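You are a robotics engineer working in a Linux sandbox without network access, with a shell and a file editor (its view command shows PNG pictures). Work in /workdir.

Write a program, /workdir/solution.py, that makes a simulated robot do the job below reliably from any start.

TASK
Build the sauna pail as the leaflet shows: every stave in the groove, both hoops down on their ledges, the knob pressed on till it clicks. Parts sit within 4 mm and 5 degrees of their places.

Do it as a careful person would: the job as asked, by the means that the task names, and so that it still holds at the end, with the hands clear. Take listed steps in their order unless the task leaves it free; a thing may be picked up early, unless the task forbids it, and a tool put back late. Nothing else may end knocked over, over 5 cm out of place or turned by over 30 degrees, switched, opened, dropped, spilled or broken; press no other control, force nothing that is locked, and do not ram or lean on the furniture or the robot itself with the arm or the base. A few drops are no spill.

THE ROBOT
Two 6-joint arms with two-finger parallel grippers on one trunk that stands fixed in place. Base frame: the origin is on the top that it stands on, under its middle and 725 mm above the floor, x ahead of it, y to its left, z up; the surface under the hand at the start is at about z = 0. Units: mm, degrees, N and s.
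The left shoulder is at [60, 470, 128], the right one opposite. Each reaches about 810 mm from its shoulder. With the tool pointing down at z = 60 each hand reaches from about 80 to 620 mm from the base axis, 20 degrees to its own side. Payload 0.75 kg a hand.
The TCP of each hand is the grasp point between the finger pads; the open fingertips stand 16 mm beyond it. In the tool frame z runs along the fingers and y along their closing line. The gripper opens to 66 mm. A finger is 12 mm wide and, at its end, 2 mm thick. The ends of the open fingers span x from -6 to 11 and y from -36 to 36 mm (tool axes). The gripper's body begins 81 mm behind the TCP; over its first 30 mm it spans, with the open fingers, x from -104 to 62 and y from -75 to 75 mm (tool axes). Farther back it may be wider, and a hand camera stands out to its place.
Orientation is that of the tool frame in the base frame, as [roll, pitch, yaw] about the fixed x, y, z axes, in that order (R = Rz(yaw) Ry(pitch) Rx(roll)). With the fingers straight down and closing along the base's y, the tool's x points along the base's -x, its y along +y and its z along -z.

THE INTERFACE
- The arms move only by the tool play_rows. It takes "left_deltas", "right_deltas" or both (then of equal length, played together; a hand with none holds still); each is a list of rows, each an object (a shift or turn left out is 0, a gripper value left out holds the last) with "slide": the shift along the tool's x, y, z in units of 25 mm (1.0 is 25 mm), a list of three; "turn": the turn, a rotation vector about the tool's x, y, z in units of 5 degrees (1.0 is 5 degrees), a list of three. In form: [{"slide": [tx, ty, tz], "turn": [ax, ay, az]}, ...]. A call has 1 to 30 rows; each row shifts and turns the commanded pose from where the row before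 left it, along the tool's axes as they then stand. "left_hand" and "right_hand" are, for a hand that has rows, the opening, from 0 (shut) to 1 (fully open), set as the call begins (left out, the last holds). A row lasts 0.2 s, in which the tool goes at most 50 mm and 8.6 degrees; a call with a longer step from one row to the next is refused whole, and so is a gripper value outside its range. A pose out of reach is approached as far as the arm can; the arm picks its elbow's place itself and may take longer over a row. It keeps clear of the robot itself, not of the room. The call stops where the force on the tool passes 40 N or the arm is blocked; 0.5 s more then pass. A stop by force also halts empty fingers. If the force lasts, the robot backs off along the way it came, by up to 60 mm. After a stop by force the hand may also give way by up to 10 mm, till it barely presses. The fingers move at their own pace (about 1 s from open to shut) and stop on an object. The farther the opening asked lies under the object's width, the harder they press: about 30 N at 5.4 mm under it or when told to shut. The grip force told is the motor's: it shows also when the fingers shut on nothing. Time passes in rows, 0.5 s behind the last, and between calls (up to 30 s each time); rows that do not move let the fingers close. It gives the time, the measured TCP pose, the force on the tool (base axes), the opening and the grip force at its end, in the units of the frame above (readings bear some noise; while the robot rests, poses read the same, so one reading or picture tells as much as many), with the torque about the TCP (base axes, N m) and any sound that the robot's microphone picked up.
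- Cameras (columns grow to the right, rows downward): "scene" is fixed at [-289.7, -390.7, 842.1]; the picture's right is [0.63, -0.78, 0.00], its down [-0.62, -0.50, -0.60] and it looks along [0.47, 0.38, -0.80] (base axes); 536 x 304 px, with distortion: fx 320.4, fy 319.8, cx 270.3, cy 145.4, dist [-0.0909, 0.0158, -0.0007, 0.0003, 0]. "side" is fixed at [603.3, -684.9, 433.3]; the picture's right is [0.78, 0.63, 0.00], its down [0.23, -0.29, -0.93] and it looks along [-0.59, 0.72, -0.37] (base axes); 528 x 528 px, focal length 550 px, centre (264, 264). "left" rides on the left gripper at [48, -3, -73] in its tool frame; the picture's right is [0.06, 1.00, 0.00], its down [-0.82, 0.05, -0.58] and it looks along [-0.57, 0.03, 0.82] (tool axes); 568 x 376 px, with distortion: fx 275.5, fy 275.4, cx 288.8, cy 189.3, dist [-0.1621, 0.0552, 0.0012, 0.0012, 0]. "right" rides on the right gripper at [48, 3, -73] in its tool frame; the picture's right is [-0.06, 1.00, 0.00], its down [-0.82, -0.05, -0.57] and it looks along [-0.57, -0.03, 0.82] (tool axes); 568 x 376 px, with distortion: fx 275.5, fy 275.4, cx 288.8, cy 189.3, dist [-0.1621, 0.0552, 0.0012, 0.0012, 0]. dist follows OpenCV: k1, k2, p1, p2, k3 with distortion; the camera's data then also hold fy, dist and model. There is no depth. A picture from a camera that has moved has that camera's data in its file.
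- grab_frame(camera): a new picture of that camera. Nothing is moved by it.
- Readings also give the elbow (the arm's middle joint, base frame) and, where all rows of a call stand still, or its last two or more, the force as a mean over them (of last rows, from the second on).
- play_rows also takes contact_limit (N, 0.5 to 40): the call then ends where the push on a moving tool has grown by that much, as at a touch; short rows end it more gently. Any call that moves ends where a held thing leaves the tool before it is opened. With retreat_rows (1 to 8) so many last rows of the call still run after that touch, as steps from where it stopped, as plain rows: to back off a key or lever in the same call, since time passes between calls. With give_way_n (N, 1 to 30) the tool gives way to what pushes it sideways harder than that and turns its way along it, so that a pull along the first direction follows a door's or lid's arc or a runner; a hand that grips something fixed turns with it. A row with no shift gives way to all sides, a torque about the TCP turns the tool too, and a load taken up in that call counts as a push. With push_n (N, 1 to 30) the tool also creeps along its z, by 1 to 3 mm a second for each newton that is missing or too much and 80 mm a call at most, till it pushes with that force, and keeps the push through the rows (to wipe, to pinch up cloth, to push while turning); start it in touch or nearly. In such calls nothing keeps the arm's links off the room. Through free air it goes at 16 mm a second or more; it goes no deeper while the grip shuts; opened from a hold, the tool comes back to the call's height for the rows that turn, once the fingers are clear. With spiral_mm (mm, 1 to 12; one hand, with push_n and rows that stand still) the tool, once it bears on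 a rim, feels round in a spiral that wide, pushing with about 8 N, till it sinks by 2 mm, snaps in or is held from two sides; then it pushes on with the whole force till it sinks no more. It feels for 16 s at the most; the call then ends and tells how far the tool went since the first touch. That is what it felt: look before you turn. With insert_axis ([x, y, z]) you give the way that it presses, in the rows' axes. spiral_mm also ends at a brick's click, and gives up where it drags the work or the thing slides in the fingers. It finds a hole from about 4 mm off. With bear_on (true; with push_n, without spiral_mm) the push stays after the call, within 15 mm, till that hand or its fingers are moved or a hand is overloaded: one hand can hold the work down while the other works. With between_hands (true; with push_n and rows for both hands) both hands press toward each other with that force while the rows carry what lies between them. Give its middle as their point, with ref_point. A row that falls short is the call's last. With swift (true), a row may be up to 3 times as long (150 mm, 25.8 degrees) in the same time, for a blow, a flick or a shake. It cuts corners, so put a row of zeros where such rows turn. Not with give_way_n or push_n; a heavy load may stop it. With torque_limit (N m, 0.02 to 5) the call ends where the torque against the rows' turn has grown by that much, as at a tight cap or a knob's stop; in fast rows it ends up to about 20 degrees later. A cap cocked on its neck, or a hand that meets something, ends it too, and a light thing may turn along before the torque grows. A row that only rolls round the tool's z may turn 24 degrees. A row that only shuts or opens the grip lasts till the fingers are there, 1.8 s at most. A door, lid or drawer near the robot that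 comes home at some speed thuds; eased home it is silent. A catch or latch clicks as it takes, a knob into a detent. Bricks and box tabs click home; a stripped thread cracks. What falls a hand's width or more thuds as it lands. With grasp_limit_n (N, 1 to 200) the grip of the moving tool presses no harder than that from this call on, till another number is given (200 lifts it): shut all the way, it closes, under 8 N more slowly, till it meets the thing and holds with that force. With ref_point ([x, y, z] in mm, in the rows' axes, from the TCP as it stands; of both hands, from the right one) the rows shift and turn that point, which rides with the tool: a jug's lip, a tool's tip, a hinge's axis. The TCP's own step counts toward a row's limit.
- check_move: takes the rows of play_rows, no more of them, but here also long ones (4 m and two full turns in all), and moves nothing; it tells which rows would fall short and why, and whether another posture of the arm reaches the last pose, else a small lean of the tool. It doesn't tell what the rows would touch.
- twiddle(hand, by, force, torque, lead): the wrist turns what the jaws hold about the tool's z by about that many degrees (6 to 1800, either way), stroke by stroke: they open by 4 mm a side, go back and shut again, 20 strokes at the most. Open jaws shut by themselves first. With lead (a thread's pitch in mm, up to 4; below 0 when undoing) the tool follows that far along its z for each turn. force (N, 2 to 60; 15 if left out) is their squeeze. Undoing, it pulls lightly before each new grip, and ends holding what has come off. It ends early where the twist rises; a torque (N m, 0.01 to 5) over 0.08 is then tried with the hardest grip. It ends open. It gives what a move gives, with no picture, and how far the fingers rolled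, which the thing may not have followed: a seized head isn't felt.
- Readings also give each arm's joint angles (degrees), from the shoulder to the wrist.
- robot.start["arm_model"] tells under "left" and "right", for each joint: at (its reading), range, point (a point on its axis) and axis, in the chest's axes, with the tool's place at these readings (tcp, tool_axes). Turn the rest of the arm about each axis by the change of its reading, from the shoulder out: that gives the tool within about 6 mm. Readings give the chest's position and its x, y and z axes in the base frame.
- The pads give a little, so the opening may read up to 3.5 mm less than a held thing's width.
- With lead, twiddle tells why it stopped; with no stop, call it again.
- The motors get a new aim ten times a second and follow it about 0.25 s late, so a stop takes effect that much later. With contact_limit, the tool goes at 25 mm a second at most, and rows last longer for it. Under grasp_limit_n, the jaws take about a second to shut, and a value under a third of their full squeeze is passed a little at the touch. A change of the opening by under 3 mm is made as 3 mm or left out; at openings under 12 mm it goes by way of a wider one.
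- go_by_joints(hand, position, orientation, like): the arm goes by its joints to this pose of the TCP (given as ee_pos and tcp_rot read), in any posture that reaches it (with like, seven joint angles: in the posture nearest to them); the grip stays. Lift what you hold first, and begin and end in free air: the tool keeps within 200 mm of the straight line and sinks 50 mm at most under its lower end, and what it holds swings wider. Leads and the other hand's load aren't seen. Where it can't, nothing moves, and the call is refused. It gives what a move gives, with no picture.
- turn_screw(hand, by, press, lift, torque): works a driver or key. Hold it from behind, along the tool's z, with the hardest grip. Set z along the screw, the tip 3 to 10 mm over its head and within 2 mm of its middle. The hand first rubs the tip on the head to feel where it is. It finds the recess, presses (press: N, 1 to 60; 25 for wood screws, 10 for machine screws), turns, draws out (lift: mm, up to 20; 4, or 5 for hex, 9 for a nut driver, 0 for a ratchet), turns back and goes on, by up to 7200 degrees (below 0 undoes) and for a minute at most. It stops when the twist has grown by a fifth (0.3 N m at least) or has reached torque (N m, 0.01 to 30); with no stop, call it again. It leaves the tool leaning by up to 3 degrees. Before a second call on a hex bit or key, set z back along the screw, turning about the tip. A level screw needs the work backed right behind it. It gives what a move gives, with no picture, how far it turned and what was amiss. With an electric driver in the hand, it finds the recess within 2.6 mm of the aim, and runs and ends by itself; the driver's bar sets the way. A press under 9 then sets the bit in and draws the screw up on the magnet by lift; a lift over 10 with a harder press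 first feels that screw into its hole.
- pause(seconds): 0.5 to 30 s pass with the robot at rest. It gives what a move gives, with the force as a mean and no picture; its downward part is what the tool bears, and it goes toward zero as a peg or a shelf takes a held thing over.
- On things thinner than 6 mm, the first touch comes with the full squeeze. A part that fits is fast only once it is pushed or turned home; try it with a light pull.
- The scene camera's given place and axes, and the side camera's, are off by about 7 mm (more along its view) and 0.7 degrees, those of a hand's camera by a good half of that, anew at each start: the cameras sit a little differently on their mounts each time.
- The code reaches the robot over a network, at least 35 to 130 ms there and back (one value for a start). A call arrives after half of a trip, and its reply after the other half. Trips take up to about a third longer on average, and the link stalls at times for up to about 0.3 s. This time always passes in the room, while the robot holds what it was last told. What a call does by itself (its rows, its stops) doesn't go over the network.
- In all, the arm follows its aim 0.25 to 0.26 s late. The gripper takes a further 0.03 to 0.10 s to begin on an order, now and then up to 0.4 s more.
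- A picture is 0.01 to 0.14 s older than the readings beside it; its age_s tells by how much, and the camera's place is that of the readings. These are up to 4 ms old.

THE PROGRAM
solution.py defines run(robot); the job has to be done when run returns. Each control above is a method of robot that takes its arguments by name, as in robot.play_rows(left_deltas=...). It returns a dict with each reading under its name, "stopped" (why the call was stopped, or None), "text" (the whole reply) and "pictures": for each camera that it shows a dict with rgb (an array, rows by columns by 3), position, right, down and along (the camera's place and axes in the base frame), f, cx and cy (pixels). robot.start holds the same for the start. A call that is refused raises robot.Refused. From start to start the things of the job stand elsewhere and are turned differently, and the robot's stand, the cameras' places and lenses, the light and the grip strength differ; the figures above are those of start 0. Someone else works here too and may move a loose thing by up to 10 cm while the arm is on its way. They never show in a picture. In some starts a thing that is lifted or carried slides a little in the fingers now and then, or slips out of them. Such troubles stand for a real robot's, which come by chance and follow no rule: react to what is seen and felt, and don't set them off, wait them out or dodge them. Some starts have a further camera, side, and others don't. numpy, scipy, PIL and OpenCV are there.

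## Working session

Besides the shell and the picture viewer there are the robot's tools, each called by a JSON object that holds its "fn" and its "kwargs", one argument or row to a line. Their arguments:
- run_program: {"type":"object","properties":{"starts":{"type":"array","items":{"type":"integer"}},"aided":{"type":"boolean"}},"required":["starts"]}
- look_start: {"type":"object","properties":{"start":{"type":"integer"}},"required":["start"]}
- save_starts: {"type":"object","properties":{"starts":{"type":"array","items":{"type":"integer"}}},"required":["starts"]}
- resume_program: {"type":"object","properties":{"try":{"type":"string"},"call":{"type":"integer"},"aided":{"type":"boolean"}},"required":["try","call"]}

Start 0 reads:
clock: 0.0
left_ee_pos: [286.2, 50.6, 262.1]
left_tcp_rot: [179.4, -0.3, -180.0]
left_force: [0.3, -2.4, 0.4]
left_ft_torque: [0.03, 0.0, 0.01]
left_width: 66.0
left_finger_force: 0.1
left_joint angles: [61.7, 28.5, 0.0, 42.3, 0.0, 109.9, 61.6]
left_elbow: [153.0, 297.9, 362.9]
right_ee_pos: [341.1, -242.9, 265.1]
right_tcp_rot: [-179.6, -0.4, 180.0]
right_force: [0.8, 0.3, 0.8]
right_ft_torque: [-0.01, 0.02, -0.01]
right_width: 66.0
right_finger_force: 0.1
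right_joint angles: [39.0, 1.2, 0.0, 81.5, -0.1, 97.9, 38.9]
right_elbow: [111.0, -429.0, 426.9]
chest position: [-0.0, -0.2, 128.1]
chest axes: [[1.0, -0.0002, 0.0], [0.0002, 1.0, 0.0], [0.0, 0.0, 1.0]]
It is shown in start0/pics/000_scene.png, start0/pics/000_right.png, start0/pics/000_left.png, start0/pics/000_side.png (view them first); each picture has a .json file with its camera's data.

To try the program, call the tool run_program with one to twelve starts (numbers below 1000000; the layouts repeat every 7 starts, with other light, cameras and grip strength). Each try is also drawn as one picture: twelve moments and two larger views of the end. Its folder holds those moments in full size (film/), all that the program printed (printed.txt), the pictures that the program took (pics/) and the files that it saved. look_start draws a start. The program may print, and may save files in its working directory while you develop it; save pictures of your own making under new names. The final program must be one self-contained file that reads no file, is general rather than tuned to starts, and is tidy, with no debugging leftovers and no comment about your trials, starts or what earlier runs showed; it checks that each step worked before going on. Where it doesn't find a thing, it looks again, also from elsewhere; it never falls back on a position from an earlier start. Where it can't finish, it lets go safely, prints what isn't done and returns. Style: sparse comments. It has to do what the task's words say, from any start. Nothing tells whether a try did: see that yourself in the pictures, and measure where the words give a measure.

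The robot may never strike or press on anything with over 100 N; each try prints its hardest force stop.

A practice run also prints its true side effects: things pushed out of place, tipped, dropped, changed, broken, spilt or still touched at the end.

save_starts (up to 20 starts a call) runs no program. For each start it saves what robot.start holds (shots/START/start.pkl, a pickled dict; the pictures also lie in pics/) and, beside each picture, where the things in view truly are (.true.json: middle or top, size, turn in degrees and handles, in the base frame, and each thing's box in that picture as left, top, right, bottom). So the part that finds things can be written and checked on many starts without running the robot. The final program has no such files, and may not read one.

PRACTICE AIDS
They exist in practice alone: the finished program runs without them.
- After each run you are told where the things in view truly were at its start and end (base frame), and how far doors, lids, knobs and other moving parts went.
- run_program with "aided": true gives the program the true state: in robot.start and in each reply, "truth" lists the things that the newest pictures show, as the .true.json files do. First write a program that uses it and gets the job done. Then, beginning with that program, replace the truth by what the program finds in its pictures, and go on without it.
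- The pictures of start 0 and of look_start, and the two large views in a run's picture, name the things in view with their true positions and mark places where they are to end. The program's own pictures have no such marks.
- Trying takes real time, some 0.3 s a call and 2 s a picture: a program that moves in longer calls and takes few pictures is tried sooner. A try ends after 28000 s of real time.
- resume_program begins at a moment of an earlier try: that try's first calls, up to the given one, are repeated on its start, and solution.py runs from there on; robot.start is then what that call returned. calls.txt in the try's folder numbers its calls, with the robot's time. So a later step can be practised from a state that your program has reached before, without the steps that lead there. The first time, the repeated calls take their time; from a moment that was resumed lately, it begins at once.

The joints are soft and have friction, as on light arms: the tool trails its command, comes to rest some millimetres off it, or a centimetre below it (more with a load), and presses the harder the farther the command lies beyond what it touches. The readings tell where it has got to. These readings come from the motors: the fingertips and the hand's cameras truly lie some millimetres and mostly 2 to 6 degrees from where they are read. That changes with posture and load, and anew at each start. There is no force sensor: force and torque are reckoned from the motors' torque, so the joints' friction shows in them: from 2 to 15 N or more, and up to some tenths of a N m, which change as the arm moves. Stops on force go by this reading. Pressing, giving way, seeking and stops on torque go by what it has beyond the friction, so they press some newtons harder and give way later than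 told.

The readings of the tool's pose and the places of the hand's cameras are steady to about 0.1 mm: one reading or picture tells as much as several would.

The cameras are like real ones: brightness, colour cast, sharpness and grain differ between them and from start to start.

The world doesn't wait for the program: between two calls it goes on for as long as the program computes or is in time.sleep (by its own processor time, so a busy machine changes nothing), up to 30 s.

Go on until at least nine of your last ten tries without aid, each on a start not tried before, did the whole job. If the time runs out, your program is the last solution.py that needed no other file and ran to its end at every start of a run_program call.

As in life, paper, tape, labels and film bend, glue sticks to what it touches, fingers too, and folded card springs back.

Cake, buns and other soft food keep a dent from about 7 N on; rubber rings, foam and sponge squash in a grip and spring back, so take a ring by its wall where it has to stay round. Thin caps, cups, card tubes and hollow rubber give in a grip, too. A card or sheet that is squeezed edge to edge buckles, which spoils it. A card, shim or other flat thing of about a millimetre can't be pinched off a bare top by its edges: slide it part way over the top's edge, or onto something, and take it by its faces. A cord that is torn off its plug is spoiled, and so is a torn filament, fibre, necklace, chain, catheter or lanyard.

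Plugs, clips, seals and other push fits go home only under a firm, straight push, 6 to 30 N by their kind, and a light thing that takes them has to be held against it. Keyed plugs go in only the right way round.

```bash
cd /workdir; ls -laR . | head -50; nproc; python3 -c "import cv2, numpy, scipy; print(cv2.__version__, numpy.__version__, scipy.__version__)"; for f in start0/pics/*.json; do echo $f; cat $f; echo; done
```

```text
.:
total 16
drwxr-xr-x  4 agent agent 4096 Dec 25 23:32 .
drwxr-xr-x 22 root  root  4096 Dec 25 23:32 ..
drwxr-xr-x  2 agent agent 4096 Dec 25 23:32 pics
drwxr-xr-x  3 agent agent 4096 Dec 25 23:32 start0

./pics:
total 8
drwxr-xr-x 2 agent agent 4096 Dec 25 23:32 .
drwxr-xr-x 4 agent agent 4096 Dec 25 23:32 ..

./start0:
total 12
drwxr-xr-x 3 agent agent 4096 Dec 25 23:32 .
drwxr-xr-x 4 agent agent 4096 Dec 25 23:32 ..
drwxr-xr-x 2 agent agent 4096 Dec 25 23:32 pics

./start0/pics:
total 1364
drwxr-xr-x 2 agent agent   4096 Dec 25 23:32 .
drwxr-xr-x 3 agent agent   4096 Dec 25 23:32 ..
-rw-r--r-- 1 agent agent    270 Jan  1  1970 000_left.json
-rw-r--r-- 1 agent agent 322891 Jan  1  1970 000_left.png
-rw-r--r-- 1 agent agent    273 Jan  1  1970 000_right.json
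-rw-r--r-- 1 agent agent 324923 Jan  1  1970 000_right.png
-rw-r--r-- 1 agent agent    276 Jan  1  1970 000_scene.json
-rw-r--r-- 1 agent agent 282179 Jan  1  1970 000_scene.png
-rw-r--r-- 1 agent agent    193 Jan  1  1970 000_side.json
-rw-r--r-- 1 agent agent 434751 Jan  1  1970 000_side.png
2
4.12.0 2.3.5 1.16.1
start0/pics/000_left.json
{"position": [239.2, 46.7, 334.6], "right": [-0.0593, 0.9982, 0.0114], "down": [0.8195, 0.0422, 0.5715], "along": [0.57, 0.0433, -0.8205], "f": 275.5, "cx": 288.8, "cy": 189.3, "fy": 275.4, "dist": [-0.1621, 0.0552, 0.0012, 0.0012, 0], "model": "radial", "age_s": 0.034}
start0/pics/000_right.json
{"position": [293.3, -240.6, 337.6], "right": [0.0585, 0.9982, -0.008], "down": [0.8205, -0.0435, 0.57], "along": [0.5687, -0.0399, -0.8216], "f": 275.5, "cx": 288.8, "cy": 189.3, "fy": 275.4, "dist": [-0.1621, 0.0552, 0.0012, 0.0012, 0], "model": "radial", "age_s": 0.049}
start0/pics/000_scene.json
{"position": [-289.7, -390.7, 842.1], "right": [0.6252, -0.7804, 0.0], "down": [-0.6225, -0.4987, -0.6032], "along": [0.4707, 0.3771, -0.7976], "f": 320.4, "cx": 270.3, "cy": 145.4, "fy": 319.8, "dist": [-0.0909, 0.0158, -0.0007, 0.0003, 0], "model": "radial", "age_s": 0.037}
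start0/pics/000_side.json
{"position": [603.3, -684.9, 433.3], "right": [0.7758, 0.631, 0.0], "down": [0.232, -0.2853, -0.9299], "along": [-0.5868, 0.7214, -0.3677], "f": 549.7, "cx": 264.0, "cy": 264.0, "age_s": 0.025}
```

View /workdir/start0/pics/000_scene.png

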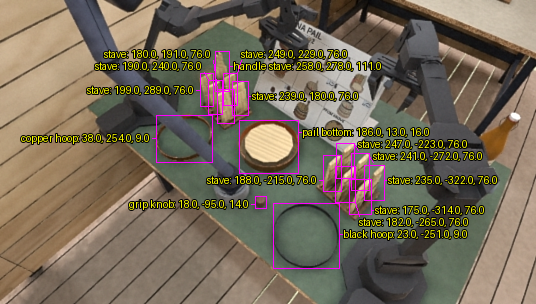

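View /workdir/start0/pics/000_right.png

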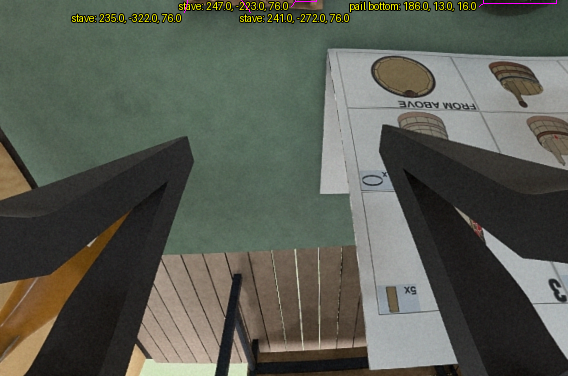

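View /workdir/start0/pics/000_left.png

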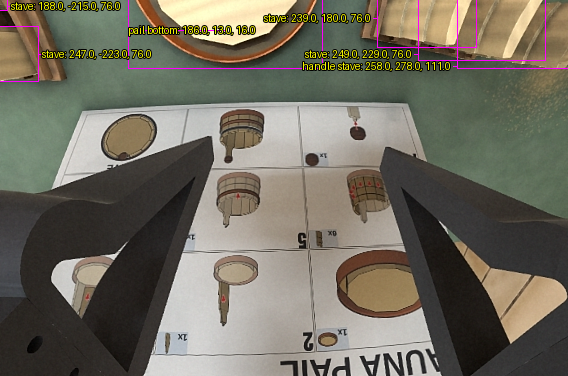

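View /workdir/start0/pics/000_side.png

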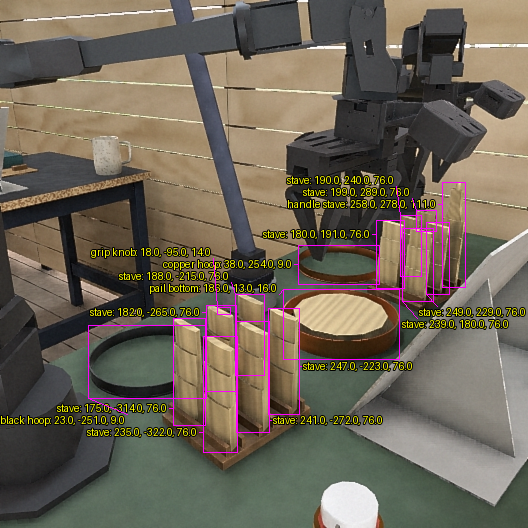

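{"fn": "save_starts", "kwargs": {
  "starts": [0,1,2,3,4,5,6,7,8,9,10,11,12,13,14,15,16,17,18,19]
}}

```text
shots/0: start.pkl, pics/000_scene.true.json, pics/000_right.true.json, pics/000_left.true.json, pics/000_side.true.json
shots/1: start.pkl, pics/000_scene.true.json, pics/000_right.true.json, pics/000_left.true.json, pics/000_side.true.json
shots/2: start.pkl, pics/000_scene.true.json, pics/000_right.true.json, pics/000_left.true.json, pics/000_side.true.json
shots/3: start.pkl, pics/000_scene.true.json, pics/000_right.true.json, pics/000_left.true.json, pics/000_side.true.json
shots/4: start.pkl, pics/000_scene.true.json, pics/000_right.true.json, pics/000_left.true.json, pics/000_side.true.json
shots/5: start.pkl, pics/000_scene.true.json, pics/000_right.true.json, pics/000_left.true.json, pics/000_side.true.json
shots/6: start.pkl, pics/000_scene.true.json, pics/000_right.true.json, pics/000_left.true.json, pics/000_side.true.json
shots/7: start.pkl, pics/000_scene.true.json, pics/000_right.true.json, pics/000_left.true.json, pics/000_side.true.json
shots/8: start.pkl, pics/000_scene.true.json, pics/000_right.true.json, pics/000_left.true.json, pics/000_side.true.json
shots/9: start.pkl, pics/000_scene.true.json, pics/000_right.true.json, pics/000_left.true.json, pics/000_side.true.json
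shots/10: start.pkl, pics/000_scene.true.json, pics/000_right.true.json, pics/000_left.true.json, pics/000_side.true.json
shots/11: start.pkl, pics/000_scene.true.json, pics/000_right.true.json, pics/000_left.true.json, pics/000_side.true.json
shots/12: start.pkl, pics/000_scene.true.json, pics/000_right.true.json, pics/000_left.true.json, pics/000_side.true.json
shots/13: start.pkl, pics/000_scene.true.json, pics/000_right.true.json, pics/000_left.true.json, pics/000_side.true.json
shots/14: start.pkl, pics/000_scene.true.json, pics/000_right.true.json, pics/000_left.true.json, pics/000_side.true.json
shots/15: start.pkl, pics/000_scene.true.json, pics/000_right.true.json, pics/000_left.true.json, pics/000_side.true.json
shots/16: start.pkl, pics/000_scene.true.json, pics/000_right.true.json, pics/000_left.true.json, pics/000_side.true.json
shots/17: start.pkl, pics/000_scene.true.json, pics/000_right.true.json, pics/000_left.true.json, pics/000_side.true.json
shots/18: start.pkl, pics/000_scene.true.json, pics/000_right.true.json, pics/000_left.true.json, pics/000_side.true.json
shots/19: start.pkl, pics/000_scene.true.json, pics/000_right.true.json, pics/000_left.true.json, pics/000_side.true.json
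```

```bash
cd /workdir; ls -R shots/0; cat shots/0/pics/000_scene.true.json; echo; python3 -c "
import pickle
d=pickle.load(open('shots/0/start.pkl','rb'))
for k,v in d.items():
    if k=='pictures':
        for c,p in v.items(): print(c,{a:(b if a!='rgb' else b.shape) for a,b in p.items()})
    else: print(k,':',v)
"
```

```text
shots/0:
pics
start.pkl

shots/0/pics:
000_left.json
000_left.png
000_left.true.json
000_right.json
000_right.png
000_right.true.json
000_scene.json
000_scene.png
000_scene.true.json
000_side.json
000_side.png
000_side.true.json
{"time_s": 0.0, "things": [{"name": "pail bottom", "centre": [186.0, 13.0, 16.0], "size": [190.0, 190.0, 32.0], "yaw": -77.0, "tilt": 0, "foot_top_z": [0.0, 32.0], "box": [239, 120, 298, 173]}, {"name": "handle stave", "centre": [258.0, 278.0, 111.0], "size": [16.0, 47.0, 197.0], "yaw": -101.0, "tilt": 0, "foot_top_z": [12.0, 209.0], "box": [215, 51, 229, 91]}, {"name": "stave", "centre": [249.0, 229.0, 76.0], "size": [16.0, 47.0, 128.0], "yaw": -101.0, "tilt": 0, "foot_top_z": [12.0, 140.0], "box": [223, 73, 237, 105]}, {"name": "stave", "centre": [239.0, 180.0, 76.0], "size": [16.0, 47.0, 128.0], "yaw": -101.0, "tilt": 0, "foot_top_z": [12.0, 140.0], "box": [232, 81, 248, 115]}, {"name": "stave", "centre": [199.0, 289.0, 76.0], "size": [16.0, 47.0, 128.0], "yaw": -101.0, "tilt": 0, "foot_top_z": [12.0, 140.0], "box": [200, 73, 213, 106]}, {"name": "stave", "centre": [190.0, 240.0, 76.0], "size": [16.0, 47.0, 128.0], "yaw": -101.0, "tilt": 0, "foot_top_z": [12.0, 140.0], "box": [208, 80, 222, 114]}, {"name": "stave", "centre": [180.0, 191.0, 76.0], "size": [16.0, 47.0, 128.0], "yaw": -101.0, "tilt": 0, "foot_top_z": [12.0, 140.0], "box": [217, 89, 234, 123]}, {"name": "stave", "centre": [247.0, -223.0, 76.0], "size":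 [16.0, 47.0, 128.0], "yaw": -97.0, "tilt": 0, "foot_top_z": [12.0, 140.0], "box": [336, 143, 354, 178]}, {"name": "stave", "centre": [241.0, -272.0, 76.0], "size": [16.0, 47.0, 128.0], "yaw": -97.0, "tilt": 0, "foot_top_z": [12.0, 140.0], "box": [351, 153, 369, 190]}, {"name": "stave", "centre": [235.0, -322.0, 76.0], "size": [16.0, 47.0, 128.0], "yaw": -97.0, "tilt": 0, "foot_top_z": [12.0, 140.0], "box": [364, 165, 384, 200]}, {"name": "stave", "centre": [188.0, -215.0, 76.0], "size": [16.0, 47.0, 128.0], "yaw": -97.0, "tilt": 0, "foot_top_z": [12.0, 140.0], "box": [323, 155, 341, 191]}, {"name": "stave", "centre": [182.0, -265.0, 76.0], "size": [16.0, 47.0, 128.0], "yaw": -97.0, "tilt": 0, "foot_top_z": [12.0, 140.0], "box": [335, 166, 355, 202]}, {"name": "stave", "centre": [175.0, -314.0, 76.0], "size": [16.0, 47.0, 128.0], "yaw": -97.0, "tilt": 0, "foot_top_z": [12.0, 140.0], "box": [349, 179, 371, 214]}, {"name": "copper hoop", "centre": [38.0, 254.0, 9.0], "size": [183.0, 183.0, 18.0], "yaw": -89.0, "tilt": 0, "foot_top_z": [0.0, 18.0], "box": [156, 115, 212, 162]}, {"name": "black hoop", "centre": [23.0, -251.0, 9.0], "size": [177.0, 177.0, 18.0], "yaw": -84.0, "tilt": 0, "foot_top_z": [0.0, 18.0], "box": [273, 203, 339, 268]}, {"name": "grip knob", "centre": [18.0, -95.0, 14.0], "size": [31.0, 31.0, 28.0], "yaw": -94.0, "tilt": 0, "foot_top_z": [0.0, 28.0], "box": [255, 196, 266, 208]}]}
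stopped : None
text : clock: 0.0
left_ee_pos: [286.2, 50.6, 262.1]
left_tcp_rot: [179.4, -0.3, -180.0]
left_force: [0.3, -2.4, 0.4]
left_ft_torque: [0.03, 0.0, 0.01]
left_width: 66.0
left_finger_force: 0.1
left_joint angles: [61.7, 28.5, 0.0, 42.3, 0.0, 109.9, 61.6]
left_elbow: [153.0, 297.9, 362.9]
right_ee_pos: [341.1, -242.9, 265.1]
right_tcp_rot: [-179.6, -0.4, 180.0]
right_force: [0.8, 0.3, 0.8]
right_ft_torque: [-0.01, 0.02, -0.01]
right_width: 66.0
right_finger_force: 0.1
right_joint angles: [39.0, 1.2, 0.0, 81.5, -0.1, 97.9, 38.9]
right_elbow: [111.0, -429.0, 426.9]
chest position: [-0.0, -0.2, 128.1]
chest axes: [[1.0, -0.0002, 0.0], [0.0002, 1.0, 0.0], [0.0, 0.0, 1.0]]
clock : 0.0
left_ee_pos : [286.2, 50.6, 262.1]
left_tcp_rot : [179.4, -0.3, -180.0]
left_force : [0.3, -2.4, 0.4]
left_ft_torque : [0.03, 0.0, 0.01]
left_width : 66.0
left_finger_force : 0.1
left_joint angles : [61.7, 28.5, 0.0, 42.3, 0.0, 109.9, 61.6]
left_elbow : [153.0, 297.9, 362.9]
right_ee_pos : [341.1, -242.9, 265.1]
right_tcp_rot : [-179.6, -0.4, 180.0]
right_force : [0.8, 0.3, 0.8]
right_ft_torque : [-0.01, 0.02, -0.01]
right_width : 66.0
right_finger_force : 0.1
right_joint angles : [39.0, 1.2, 0.0, 81.5, -0.1, 97.9, 38.9]
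right_elbow : [111.0, -429.0, 426.9]
chest position : [-0.0, -0.2, 128.1]
chest axes : [[1.0, -0.0002, 0.0], [0.0002, 1.0, 0.0], [0.0, 0.0, 1.0]]
scene {'position': array([-289.7, -390.7,  842.1]), 'right': array([ 0.6252, -0.7804,  0.    ]), 'down': array([-0.6225, -0.4987, -0.6032]), 'along': array([ 0.4707,  0.3771, -0.7976]), 'f': 320.4, 'cx': 270.3, 'cy': 145.4, 'fy': 319.8, 'dist': array([-0.0909,  0.0158, -0.0007,  0.0003,  0.    ]), 'model': 'radial', 'age_s': 0.037, 'rgb': (304, 536, 3)}
right {'position': array([ 293.3, -240.6,  337.6]), 'right': array([ 0.0585,  0.9982, -0.008 ]), 'down': array([ 0.8205, -0.0435,  0.57  ]), 'along': array([ 0.5687, -0.0399, -0.8216]), 'f': 275.5, 'cx': 288.8, 'cy': 189.3, 'fy': 275.4, 'dist': array([-0.1621,  0.0552,  0.0012,  0.0012,  0.    ]), 'model': 'radial', 'age_s': 0.049, 'rgb': (376, 568, 3)}
left {'position': array([239.2,  46.7, 334.6]), 'right': array([-0.0593,  0.9982,  0.0114]), 'down': array([0.8195, 0.0422, 0.5715]), 'along': array([ 0.57  ,  0.0433, -0.8205]), 'f': 275.5, 'cx': 288.8, 'cy': 189.3, 'fy': 275.4, 'dist': array([-0.1621,  0.0552,  0.0012,  0.0012,  0.    ]), 'model': 'radial', 'age_s': 0.034, 'rgb': (376, 568, 3)}
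side {'position': array([ 603.3, -684.9,  433.3]), 'right': array([0.7758, 0.631 , 0.    ]), 'down': array([ 0.232 , -0.2853, -0.9299]), 'along': array([-0.5868,  0.7214, -0.3677]), 'f': 549.7, 'cx': 264.0, 'cy': 264.0, 'age_s': 0.025, 'rgb': (528, 528, 3)}
arm_model : {'left': {'at': [61.66, 28.48, 0.0, 42.35, 0.01, 109.88, 61.58], 'range': [[-175.0, 175.0], [-104.0, 70.0], [0.0, 0.0], [2.0, 178.0], [-175.0, 175.0], [-105.0, 126.0], [-175.0, 175.0]], 'point': [[60.0, 470.0, -48.0], [60.0, 470.0, 0.0], [60.0, 470.0, 0.0], [152.8, 298.0, 235.3], [242.5, 131.8, 301.0], [287.3, 48.7, 333.9], [286.7, 49.8, 229.1]], 'axis': [[0.0, 0.0, -1.0], [0.8801, 0.4748, 0.0], [0.0, 0.0, 0.0], [0.8801, 0.4748, 0.0], [-0.4484, 0.8313, -0.3284], [0.8801, 0.4747, -0.0001], [0.0059, -0.0108, 0.9999]], 'slides': [False, False, False, False, False, False, False], 'tcp': [286.2, 50.8, 134.1], 'tool_axes': [[-1.0, 0.0005, 0.0051], [0.0006, 0.9999, 0.0108], [-0.0051, 0.0108, -0.9999]]}, 'right': {'at': [38.99, 1.21, 0.0, 81.52, -0.07, 97.91, 38.89], 'range': [[-175.0, 175.0], [-104.0, 70.0], [0.0, 0.0], [2.0, 178.0], [-175.0, 175.0], [-105.0, 126.0], [-175.0, 175.0]], 'point': [[60.0, -470.0, -48.0], [60.0, -470.0, 0.0], [60.0, -470.0, 0.0], [111.2, -428.6, 298.7], [265.4, -303.7, 324.0], [342.5, -241.3, 336.7], [341.7, -242.1, 232.0]], 'axis': [[0.0, 0.0, 1.0], [-0.6292, 0.7773, 0.0], [0.0, 0.0, 0.0], [-0.6292, 0.7773, 0.0], [0.771, 0.6241, 0.1266], [-0.6291, 0.7774, -0.0012], [-0.0079, -0.0078, -0.9999]], 'slides': [False, False, False, False, False, False, False], 'tcp': [341.0, -242.9, 137.0], 'tool_axes': [[-1.0, -0.0008, 0.0071], [-0.0009, 1.0, -0.0078], [-0.0071, -0.0078, -0.9999]]}}
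```

```bash
cd /workdir; python3 -c "
import json,glob,pickle
for s in range(20):
    d=pickle.load(open(f'shots/{s}/start.pkl','rb'))
    print('== start',s, list(d['pictures'].keys()), d['left_ee_pos'], d['right_ee_pos'], d['chest position'], d['arm_model']['left']['point'][0], d['pictures']['scene']['position'], d['pictures']['scene']['rgb'].shape, d['pictures']['left']['rgb'].shape, d['pictures']['left']['f'])
    if s<8:
        t=json.load(open(f'shots/{s}/pics/000_scene.true.json'))
        for x in t['things']: print('   ',x['name'],x['centre'],x['size'],x['yaw'],x['tilt'],x['foot_top_z'])
"
python3 -c "
from PIL import Image
ims=[Image.open(f'/workdir/shots/{s}/pics/000_scene.png') for s in range(8)]
W=max(i.width for i in ims);H=max(i.height for i in ims)
o=Image.new('RGB',(W*3,H*3))
for k,i in enumerate(ims): o.paste(i,((k%3)*W,(k//3)*H))
o.save('/workdir/pics/m_scene.png')
"
```

```text
== start 0 ['scene', 'right', 'left', 'side'] [286.2, 50.6, 262.1] [341.1, -242.9, 265.1] [-0.0, -0.2, 128.1] [60.0, 470.0, -48.0] [-289.7 -390.7  842.1] (304, 536, 3) (376, 568, 3) 275.5
    pail bottom [186.0, 13.0, 16.0] [190.0, 190.0, 32.0] -77.0 0 [0.0, 32.0]
    handle stave [258.0, 278.0, 111.0] [16.0, 47.0, 197.0] -101.0 0 [12.0, 209.0]
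    stave [249.0, 229.0, 76.0] [16.0, 47.0, 128.0] -101.0 0 [12.0, 140.0]
    stave [239.0, 180.0, 76.0] [16.0, 47.0, 128.0] -101.0 0 [12.0, 140.0]
    stave [199.0, 289.0, 76.0] [16.0, 47.0, 128.0] -101.0 0 [12.0, 140.0]
    stave [190.0, 240.0, 76.0] [16.0, 47.0, 128.0] -101.0 0 [12.0, 140.0]
    stave [180.0, 191.0, 76.0] [16.0, 47.0, 128.0] -101.0 0 [12.0, 140.0]
    stave [247.0, -223.0, 76.0] [16.0, 47.0, 128.0] -97.0 0 [12.0, 140.0]
    stave [241.0, -272.0, 76.0] [16.0, 47.0, 128.0] -97.0 0 [12.0, 140.0]
    stave [235.0, -322.0, 76.0] [16.0, 47.0, 128.0] -97.0 0 [12.0, 140.0]
    stave [188.0, -215.0, 76.0] [16.0, 47.0, 128.0] -97.0 0 [12.0, 140.0]
    stave [182.0, -265.0, 76.0] [16.0, 47.0, 128.0] -97.0 0 [12.0, 140.0]
    stave [175.0, -314.0, 76.0] [16.0, 47.0, 128.0] -97.0 0 [12.0, 140.0]
    copper hoop [38.0, 254.0, 9.0] [183.0, 183.0, 18.0] -89.0 0 [0.0, 18.0]
    black hoop [23.0, -251.0, 9.0] [177.0, 177.0, 18.0] -84.0 0 [0.0, 18.0]
    grip knob [18.0, -95.0, 14.0] [31.0, 31.0, 28.0] -94.0 0 [0.0, 28.0]
== start 1 ['scene', 'right', 'left', 'side'] [352.9, 35.1, 218.7] [313.7, -319.4, 311.8] [-0.1, 0.0, 128.0] [60.0, 470.0, -48.0] [ -85.7 -491.2  881.8] (304, 536, 3) (376, 568, 3) 275.5
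    pail bottom [207.0, -26.0, 16.0] [190.0, 190.0, 32.0] -95.0 0 [0.0, 32.0]
    handle stave [319.0, 233.0, 111.0] [16.0, 47.0, 197.0] -106.0 0 [12.0, 209.0]
    stave [306.0, 185.0, 76.0] [16.0, 47.0, 128.0] -106.0 0 [12.0, 140.0]
    stave [292.0, 137.0, 76.0] [16.0, 47.0, 128.0] -106.0 0 [12.0, 140.0]
    stave [261.0, 249.0, 76.0] [16.0, 47.0, 128.0] -106.0 0 [12.0, 140.0]
    stave [248.0, 201.0, 76.0] [16.0, 47.0, 128.0] -106.0 0 [12.0, 140.0]
    stave [234.0, 153.0, 76.0] [16.0, 47.0, 128.0] -106.0 0 [12.0, 140.0]
    stave [323.0, -232.0, 76.0] [16.0, 47.0, 128.0] -93.0 0 [12.0, 140.0]
    stave [321.0, -282.0, 76.0] [16.0, 47.0, 128.0] -93.0 0 [12.0, 140.0]
    stave [319.0, -332.0, 76.0] [16.0, 47.0, 128.0] -93.0 0 [12.0, 140.0]
    stave [263.0, -229.0, 76.0] [16.0, 47.0, 128.0] -93.0 0 [12.0, 140.0]
    stave [261.0, -279.0, 76.0] [16.0, 47.0, 128.0] -93.0 0 [12.0, 140.0]
    stave [259.0, -329.0, 76.0] [16.0, 47.0, 128.0] -93.0 0 [12.0, 140.0]
    copper hoop [73.0, 193.0, 9.0] [183.0, 183.0, 18.0] -90.0 0 [0.0, 18.0]
    black hoop [71.0, -279.0, 9.0] [177.0, 177.0, 18.0] -100.0 0 [0.0, 18.0]
    grip knob [67.0, -137.0, 14.0] [31.0, 31.0, 28.0] -73.0 0 [0.0, 28.0]
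== start 2 ['scene', 'right', 'left', 'side'] [289.8, -0.4, 220.8] [348.5, -330.5, 260.9] [0.2, 0.1, 128.0] [60.0, 470.0, -48.0] [1126.2 -170.1  965.2] (304, 536, 3) (376, 568, 3) 275.5
    pail bottom [218.0, -51.0, 16.0] [190.0, 190.0, 32.0] -94.0 0 [0.0, 32.0]
    handle stave [312.0, 208.0, 111.0] [16.0, 47.0, 197.0] -97.0 0 [12.0, 209.0]
    stave [306.0, 159.0, 76.0] [16.0, 47.0, 128.0] -97.0 0 [12.0, 140.0]
    stave [300.0, 109.0, 76.0] [16.0, 47.0, 128.0] -97.0 0 [12.0, 140.0]
    stave [253.0, 216.0, 76.0] [16.0, 47.0, 128.0] -97.0 0 [12.0, 140.0]
    stave [247.0, 166.0, 76.0] [16.0, 47.0, 128.0] -97.0 0 [12.0, 140.0]
    stave [241.0, 116.0, 76.0] [16.0, 47.0, 128.0] -97.0 0 [12.0, 140.0]
    stave [310.0, -255.0, 76.0] [16.0, 47.0, 128.0] -99.0 0 [12.0, 140.0]
    stave [302.0, -304.0, 76.0] [16.0, 47.0, 128.0] -99.0 0 [12.0, 140.0]
    stave [295.0, -354.0, 76.0] [16.0, 47.0, 128.0] -99.0 0 [12.0, 140.0]
    stave [250.0, -246.0, 76.0] [16.0, 47.0, 128.0] -99.0 0 [12.0, 140.0]
    stave [243.0, -295.0, 76.0] [16.0, 47.0, 128.0] -99.0 0 [12.0, 140.0]
    stave [235.0, -344.0, 76.0] [16.0, 47.0, 128.0] -99.0 0 [12.0, 140.0]
    copper hoop [81.0, 200.0, 9.0] [183.0, 183.0, 18.0] -100.0 0 [0.0, 18.0]
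    black hoop [78.0, -279.0, 9.0] [177.0, 177.0, 18.0] -80.0 0 [0.0, 18.0]
    grip knob [32.0, -126.0, 14.0] [31.0, 31.0, 28.0] -89.0 0 [0.0, 28.0]
== start 3 ['scene', 'right', 'left', 'side'] [396.3, 470.1, 270.4] [371.5, -309.6, 274.9] [0.0, -0.0, 127.9] [60.0, 470.0, -48.0] [-305.  -364.2  841.7] (304, 536, 3) (376, 568, 3) 275.5
    pail bottom [203.0, -39.0, 16.0] [190.0, 190.0, 32.0] -99.0 0 [0.0, 32.0]
    handle stave [320.0, 242.0, 111.0] [16.0, 47.0, 197.0] -91.0 0 [12.0, 209.0]
    stave [320.0, 192.0, 76.0] [16.0, 47.0, 128.0] -91.0 0 [12.0, 140.0]
    stave [319.0, 142.0, 76.0] [16.0, 47.0, 128.0] -91.0 0 [12.0, 140.0]
    stave [260.0, 243.0, 76.0] [16.0, 47.0, 128.0] -91.0 0 [12.0, 140.0]
    stave [260.0, 193.0, 76.0] [16.0, 47.0, 128.0] -91.0 0 [12.0, 140.0]
    stave [259.0, 143.0, 76.0] [16.0, 47.0, 128.0] -91.0 0 [12.0, 140.0]
    stave [310.0, -261.0, 76.0] [16.0, 47.0, 128.0] -107.0 0 [12.0, 140.0]
    stave [296.0, -309.0, 76.0] [16.0, 47.0, 128.0] -107.0 0 [12.0, 140.0]
    stave [282.0, -357.0, 76.0] [16.0, 47.0, 128.0] -107.0 0 [12.0, 140.0]
    stave [253.0, -244.0, 76.0] [16.0, 47.0, 128.0] -107.0 0 [12.0, 140.0]
    stave [238.0, -292.0, 76.0] [16.0, 47.0, 128.0] -107.0 0 [12.0, 140.0]
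    stave [224.0, -340.0, 76.0] [16.0, 47.0, 128.0] -107.0 0 [12.0, 140.0]
    copper hoop [82.0, 199.0, 9.0] [183.0, 183.0, 18.0] -104.0 0 [0.0, 18.0]
    black hoop [62.0, -266.0, 9.0] [177.0, 177.0, 18.0] -90.0 0 [0.0, 18.0]
    grip knob [-1.0, -117.0, 14.0] [31.0, 31.0, 28.0] -90.0 0 [0.0, 28.0]
== start 4 ['scene', 'right', 'left', 'side'] [290.1, 8.6, 218.8] [386.7, -438.0, 286.6] [0.1, -0.1, 127.9] [60.0, 470.0, -48.0] [   40.6 -1084.7   901.2] (304, 536, 3) (376, 568, 3) 275.5
    pail bottom [219.0, -53.0, 16.0] [190.0, 190.0, 32.0] -90.0 0 [0.0, 32.0]
    handle stave [301.0, 198.0, 111.0] [16.0, 47.0, 197.0] -95.0 0 [12.0, 209.0]
    stave [297.0, 148.0, 76.0] [16.0, 47.0, 128.0] -95.0 0 [12.0, 140.0]
    stave [293.0, 98.0, 76.0] [16.0, 47.0, 128.0] -95.0 0 [12.0, 140.0]
    stave [241.0, 203.0, 76.0] [16.0, 47.0, 128.0] -95.0 0 [12.0, 140.0]
    stave [237.0, 153.0, 76.0] [16.0, 47.0, 128.0] -95.0 0 [12.0, 140.0]
    stave [233.0, 103.0, 76.0] [16.0, 47.0, 128.0] -95.0 0 [12.0, 140.0]
    stave [300.0, -250.0, 76.0] [16.0, 47.0, 128.0] -88.0 0 [12.0, 140.0]
    stave [302.0, -300.0, 76.0] [16.0, 47.0, 128.0] -88.0 0 [12.0, 140.0]
    stave [304.0, -350.0, 76.0] [16.0, 47.0, 128.0] -88.0 0 [12.0, 140.0]
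    stave [240.0, -252.0, 76.0] [16.0, 47.0, 128.0] -88.0 0 [12.0, 140.0]
    stave [242.0, -302.0, 76.0] [16.0, 47.0, 128.0] -88.0 0 [12.0, 140.0]
    stave [244.0, -352.0, 76.0] [16.0, 47.0, 128.0] -88.0 0 [12.0, 140.0]
    copper hoop [85.0, 207.0, 9.0] [183.0, 183.0, 18.0] -94.0 0 [0.0, 18.0]
    black hoop [86.0, -271.0, 9.0] [177.0, 177.0, 18.0] -91.0 0 [0.0, 18.0]
    grip knob [5.0, -121.0, 14.0] [31.0, 31.0, 28.0] -112.0 0 [0.0, 28.0]
== start 5 ['scene', 'right', 'left', 'side'] [289.1, 23.0, 218.4] [325.5, -351.4, 326.2] [0.1, 0.1, 128.1] [60.0, 470.0, -48.0] [ 804.  -484.7  620.7] (304, 536, 3) (376, 568, 3) 275.5
    pail bottom [212.0, -37.0, 16.0] [190.0, 190.0, 32.0] -86.0 0 [0.0, 32.0]
    handle stave [311.0, 251.0, 111.0] [16.0, 47.0, 197.0] -105.0 0 [12.0, 209.0]
    stave [298.0, 202.0, 76.0] [16.0, 47.0, 128.0] -105.0 0 [12.0, 140.0]
    stave [285.0, 154.0, 76.0] [16.0, 47.0, 128.0] -105.0 0 [12.0, 140.0]
    stave [253.0, 266.0, 76.0] [16.0, 47.0, 128.0] -105.0 0 [12.0, 140.0]
    stave [240.0, 218.0, 76.0] [16.0, 47.0, 128.0] -105.0 0 [12.0, 140.0]
    stave [227.0, 170.0, 76.0] [16.0, 47.0, 128.0] -105.0 0 [12.0, 140.0]
    stave [288.0, -264.0, 76.0] [16.0, 47.0, 128.0] -91.0 0 [12.0, 140.0]
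    stave [287.0, -314.0, 76.0] [16.0, 47.0, 128.0] -91.0 0 [12.0, 140.0]
    stave [286.0, -364.0, 76.0] [16.0, 47.0, 128.0] -91.0 0 [12.0, 140.0]
    stave [228.0, -262.0, 76.0] [16.0, 47.0, 128.0] -91.0 0 [12.0, 140.0]
    stave [227.0, -312.0, 76.0] [16.0, 47.0, 128.0] -91.0 0 [12.0, 140.0]
    stave [226.0, -362.0, 76.0] [16.0, 47.0, 128.0] -91.0 0 [12.0, 140.0]
    copper hoop [72.0, 201.0, 9.0] [183.0, 183.0, 18.0] -92.0 0 [0.0, 18.0]
    black hoop [71.0, -277.0, 9.0] [177.0, 177.0, 18.0] -93.0 0 [0.0, 18.0]
    grip knob [3.0, -134.0, 14.0] [31.0, 31.0, 28.0] -85.0 0 [0.0, 28.0]
== start 6 ['scene', 'right', 'left', 'side'] [290.2, 9.8, 219.4] [400.5, -359.5, 261.4] [0.0, 0.0, 128.1] [60.0, 470.0, -48.0] [-197.1 -601.3  760.1] (304, 536, 3) (376, 568, 3) 275.5
    pail bottom [162.0, -15.0, 16.0] [190.0, 190.0, 32.0] -88.0 0 [0.0, 32.0]
    handle stave [264.0, 226.0, 111.0] [16.0, 47.0, 197.0] -95.0 0 [12.0, 209.0]
    stave [260.0, 176.0, 76.0] [16.0, 47.0, 128.0] -95.0 0 [12.0, 140.0]
    stave [256.0, 126.0, 76.0] [16.0, 47.0, 128.0] -95.0 0 [12.0, 140.0]
    stave [204.0, 231.0, 76.0] [16.0, 47.0, 128.0] -95.0 0 [12.0, 140.0]
    stave [200.0, 181.0, 76.0] [16.0, 47.0, 128.0] -95.0 0 [12.0, 140.0]
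    stave [196.0, 131.0, 76.0] [16.0, 47.0, 128.0] -95.0 0 [12.0, 140.0]
    stave [238.0, -197.0, 76.0] [16.0, 47.0, 128.0] -91.0 0 [12.0, 140.0]
    stave [238.0, -247.0, 76.0] [16.0, 47.0, 128.0] -91.0 0 [12.0, 140.0]
    stave [237.0, -297.0, 76.0] [16.0, 47.0, 128.0] -91.0 0 [12.0, 140.0]
    stave [178.0, -197.0, 76.0] [16.0, 47.0, 128.0] -91.0 0 [12.0, 140.0]
    stave [178.0, -247.0, 76.0] [16.0, 47.0, 128.0] -91.0 0 [12.0, 140.0]
    stave [177.0, -297.0, 76.0] [16.0, 47.0, 128.0] -91.0 0 [12.0, 140.0]
    copper hoop [23.0, 238.0, 9.0] [183.0, 183.0, 18.0] -97.0 0 [0.0, 18.0]
    black hoop [23.0, -262.0, 9.0] [177.0, 177.0, 18.0] -93.0 0 [0.0, 18.0]
    grip knob [30.0, -118.0, 14.0] [31.0, 31.0, 28.0] -83.0 0 [0.0, 28.0]
== start 7 ['scene', 'right', 'left', 'side'] [351.1, 51.5, 218.7] [268.8, -231.1, 333.9] [0.0, -0.1, 128.0] [60.0, 470.0, -48.0] [-515.1 -798.   847.1] (304, 536, 3) (376, 568, 3) 275.5
    pail bottom [186.0, 13.0, 16.0] [190.0, 190.0, 32.0] -77.0 0 [0.0, 32.0]
    handle stave [258.0, 278.0, 111.0] [16.0, 47.0, 197.0] -101.0 0 [12.0, 209.0]
    stave [249.0, 229.0, 76.0] [16.0, 47.0, 128.0] -101.0 0 [12.0, 140.0]
    stave [239.0, 180.0, 76.0] [16.0, 47.0, 128.0] -101.0 0 [12.0, 140.0]
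    stave [199.0, 289.0, 76.0] [16.0, 47.0, 128.0] -101.0 0 [12.0, 140.0]
    stave [190.0, 240.0, 76.0] [16.0, 47.0, 128.0] -101.0 0 [12.0, 140.0]
    stave [180.0, 191.0, 76.0] [16.0, 47.0, 128.0] -101.0 0 [12.0, 140.0]
    stave [247.0, -223.0, 76.0] [16.0, 47.0, 128.0] -97.0 0 [12.0, 140.0]
    stave [241.0, -272.0, 76.0] [16.0, 47.0, 128.0] -97.0 0 [12.0, 140.0]
    stave [235.0, -322.0, 76.0] [16.0, 47.0, 128.0] -97.0 0 [12.0, 140.0]
    stave [188.0, -215.0, 76.0] [16.0, 47.0, 128.0] -97.0 0 [12.0, 140.0]
    stave [182.0, -265.0, 76.0] [16.0, 47.0, 128.0] -97.0 0 [12.0, 140.0]
    stave [175.0, -314.0, 76.0] [16.0, 47.0, 128.0] -97.0 0 [12.0, 140.0]
    copper hoop [38.0, 254.0, 9.0] [183.0, 183.0, 18.0] -89.0 0 [0.0, 18.0]
    black hoop [23.0, -251.0, 9.0] [177.0, 177.0, 18.0] -84.0 0 [0.0, 18.0]
    grip knob [18.0, -95.0, 14.0] [31.0, 31.0, 28.0] -94.0 0 [0.0, 28.0]
== start 8 ['scene', 'right', 'left', 'side'] [396.9, 470.7, 280.3] [375.9, -366.7, 284.7] [-0.0, 0.0, 127.9] [60.0, 470.0, -48.0] [-194.9  586.   839.9] (304, 536, 3) (376, 568, 3) 275.5
== start 9 ['scene', 'right', 'left', 'side'] [396.6, 470.4, 277.9] [333.7, -414.7, 284.0] [0.0, 0.1, 128.0] [60.0, 470.0, -48.0] [-282.   791.6 1114.7] (304, 536, 3) (376, 568, 3) 275.5
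== start 10 ['scene', 'right', 'left', 'side'] [290.1, -2.4, 217.7] [323.0, -314.6, 303.6] [-0.0, 0.0, 128.0] [60.0, 470.0, -48.0] [ 943.5 -201.3  605.8] (304, 536, 3) (376, 568, 3) 275.5
== start 11 ['scene', 'right', 'left', 'side'] [396.6, 470.3, 290.0] [361.2, -373.7, 294.6] [-0.1, 0.1, 128.0] [60.0, 470.0, -48.0] [-412.5  492.4  723.5] (304, 536, 3) (376, 568, 3) 275.5
== start 12 ['scene', 'right', 'left', 'side'] [289.6, 21.1, 218.7] [317.8, -327.6, 250.5] [0.2, -0.0, 128.1] [60.0, 470.0, -48.0] [ 818.9 -464.7  619.7] (304, 536, 3) (376, 568, 3) 275.5
== start 13 ['scene', 'right', 'left', 'side'] [289.3, 18.3, 219.3] [309.0, -282.0, 314.9] [-0.2, -0.0, 128.2] [60.0, 470.0, -48.0] [-170.2 -516.   840.1] (304, 536, 3) (376, 568, 3) 275.5
== start 14 ['scene', 'right', 'left', 'side'] [349.3, 62.0, 240.6] [293.4, -198.9, 300.1] [-0.1, -0.1, 128.0] [60.0, 470.0, -48.0] [-216.6 -441.1  852.8] (304, 536, 3) (376, 568, 3) 275.5
== start 15 ['scene', 'right', 'left', 'side'] [289.6, 18.4, 218.6] [271.2, -227.1, 310.5] [-0.0, -0.0, 128.1] [60.0, 470.0, -48.0] [ 809.3 -140.7  774. ] (304, 536, 3) (376, 568, 3) 275.5
== start 16 ['scene', 'right', 'left', 'side'] [395.7, 470.4, 203.5] [328.5, -431.3, 350.5] [-0.0, -0.1, 127.9] [60.0, 470.0, -48.0] [-216.1  493.   893.5] (304, 536, 3) (376, 568, 3) 275.5
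== start 17 ['scene', 'right', 'left', 'side'] [288.9, 21.1, 218.6] [306.0, -352.3, 299.7] [0.2, -0.0, 128.1] [60.0, 470.0, -48.0] [-214.5 -453.2  845.6] (304, 536, 3) (376, 568, 3) 275.5
== start 18 ['scene', 'right', 'left', 'side'] [396.8, 470.4, 286.6] [362.9, -392.7, 291.4] [-0.0, 0.0, 128.0] [60.0, 470.0, -48.0] [-271.4  602.4  759.2] (304, 536, 3) (376, 568, 3) 275.5
== start 19 ['scene', 'right', 'left', 'side'] [289.5, 25.5, 264.5] [418.0, -354.3, 220.8] [0.1, 0.2, 128.0] [60.0, 470.0, -48.0] [-528.4  958.1 1246.7] (304, 536, 3) (376, 568, 3) 275.5
```

View /workdir/pics/m_scene.png

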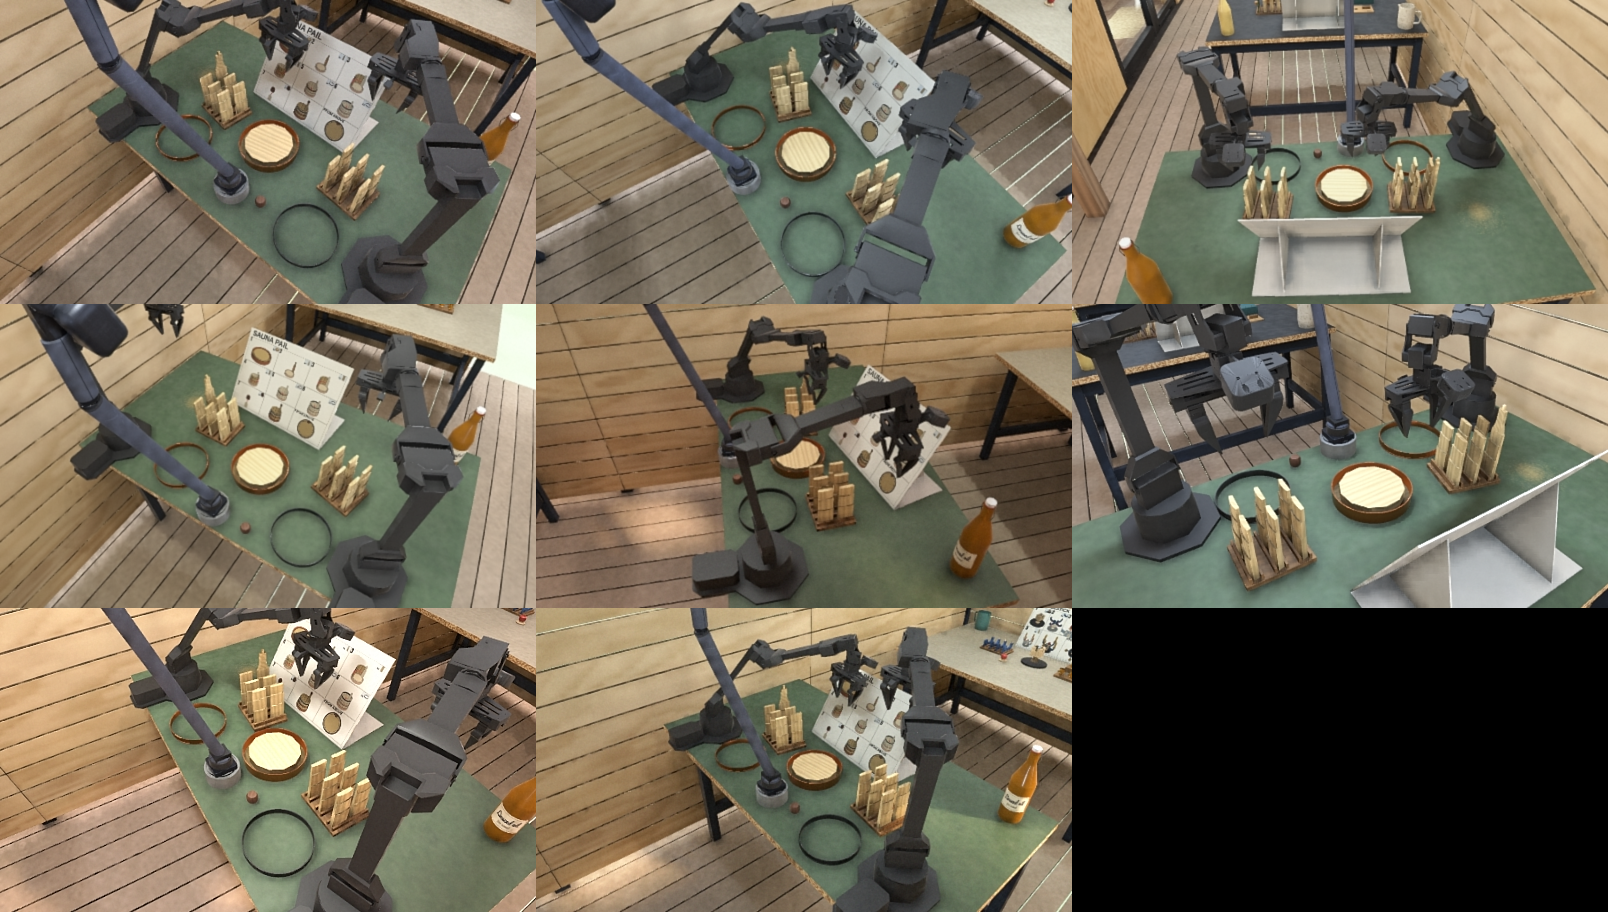

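{"fn": "look_start", "kwargs": {
  "start": 3
}}

```text
clock: 0.0
left_ee_pos: [396.3, 470.1, 270.4]
left_tcp_rot: [-180.0, -0.6, 179.9]
left_force: [-0.5, 0.0, 0.9]
left_ft_torque: [-0.01, 0.04, 0.04]
left_width: 65.9
left_finger_force: 0.1
left_joint angles: [-0.1, -3.5, 0.0, 86.1, 0.0, 98.1, -0.2]
left_elbow: [101.1, 470.1, 431.0]
right_ee_pos: [371.5, -309.6, 274.9]
right_tcp_rot: [-179.7, -0.4, 179.7]
right_force: [-0.3, -0.1, 0.6]
right_ft_torque: [0.0, 0.03, -0.04]
right_width: 65.9
right_finger_force: 0.2
right_joint angles: [27.3, -0.7, 0.0, 81.9, -0.1, 99.3, 27.6]
right_elbow: [108.8, -444.2, 429.0]
chest position: [0.0, -0.0, 127.9]
chest axes: [[1.0, -0.0002, 0.0], [0.0002, 1.0, 0.0], [0.0, 0.0, 1.0]]
pictures: runs/002_start3/pics/000_scene.png, runs/002_start3/pics/000_right.png, runs/002_start3/pics/000_left.png, runs/002_start3/pics/000_side.png
```

```bash
cd /workdir; python3 -c "
from PIL import Image
ims=[Image.open(f'/workdir/shots/{s}/pics/000_left.png').rotate(180) for s in [0,1,2,4,5,6]]
W=max(i.width for i in ims);H=max(i.height for i in ims)
o=Image.new('RGB',(W*3,H*2))
for k,i in enumerate(ims): o.paste(i,((k%3)*W,(k//3)*H))
o.save('/workdir/pics/m_left.png')
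ims=[Image.open(f'/workdir/shots/{s}/pics/000_side.png') for s in range(6)]
W=max(i.width for i in ims);H=max(i.height for i in ims)
o=Image.new('RGB',(W*3,H*2))
for k,i in enumerate(ims): o.paste(i,((k%3)*W,(k//3)*H))
o.save('/workdir/pics/m_side.png')
"
```

```text
(no output)
```

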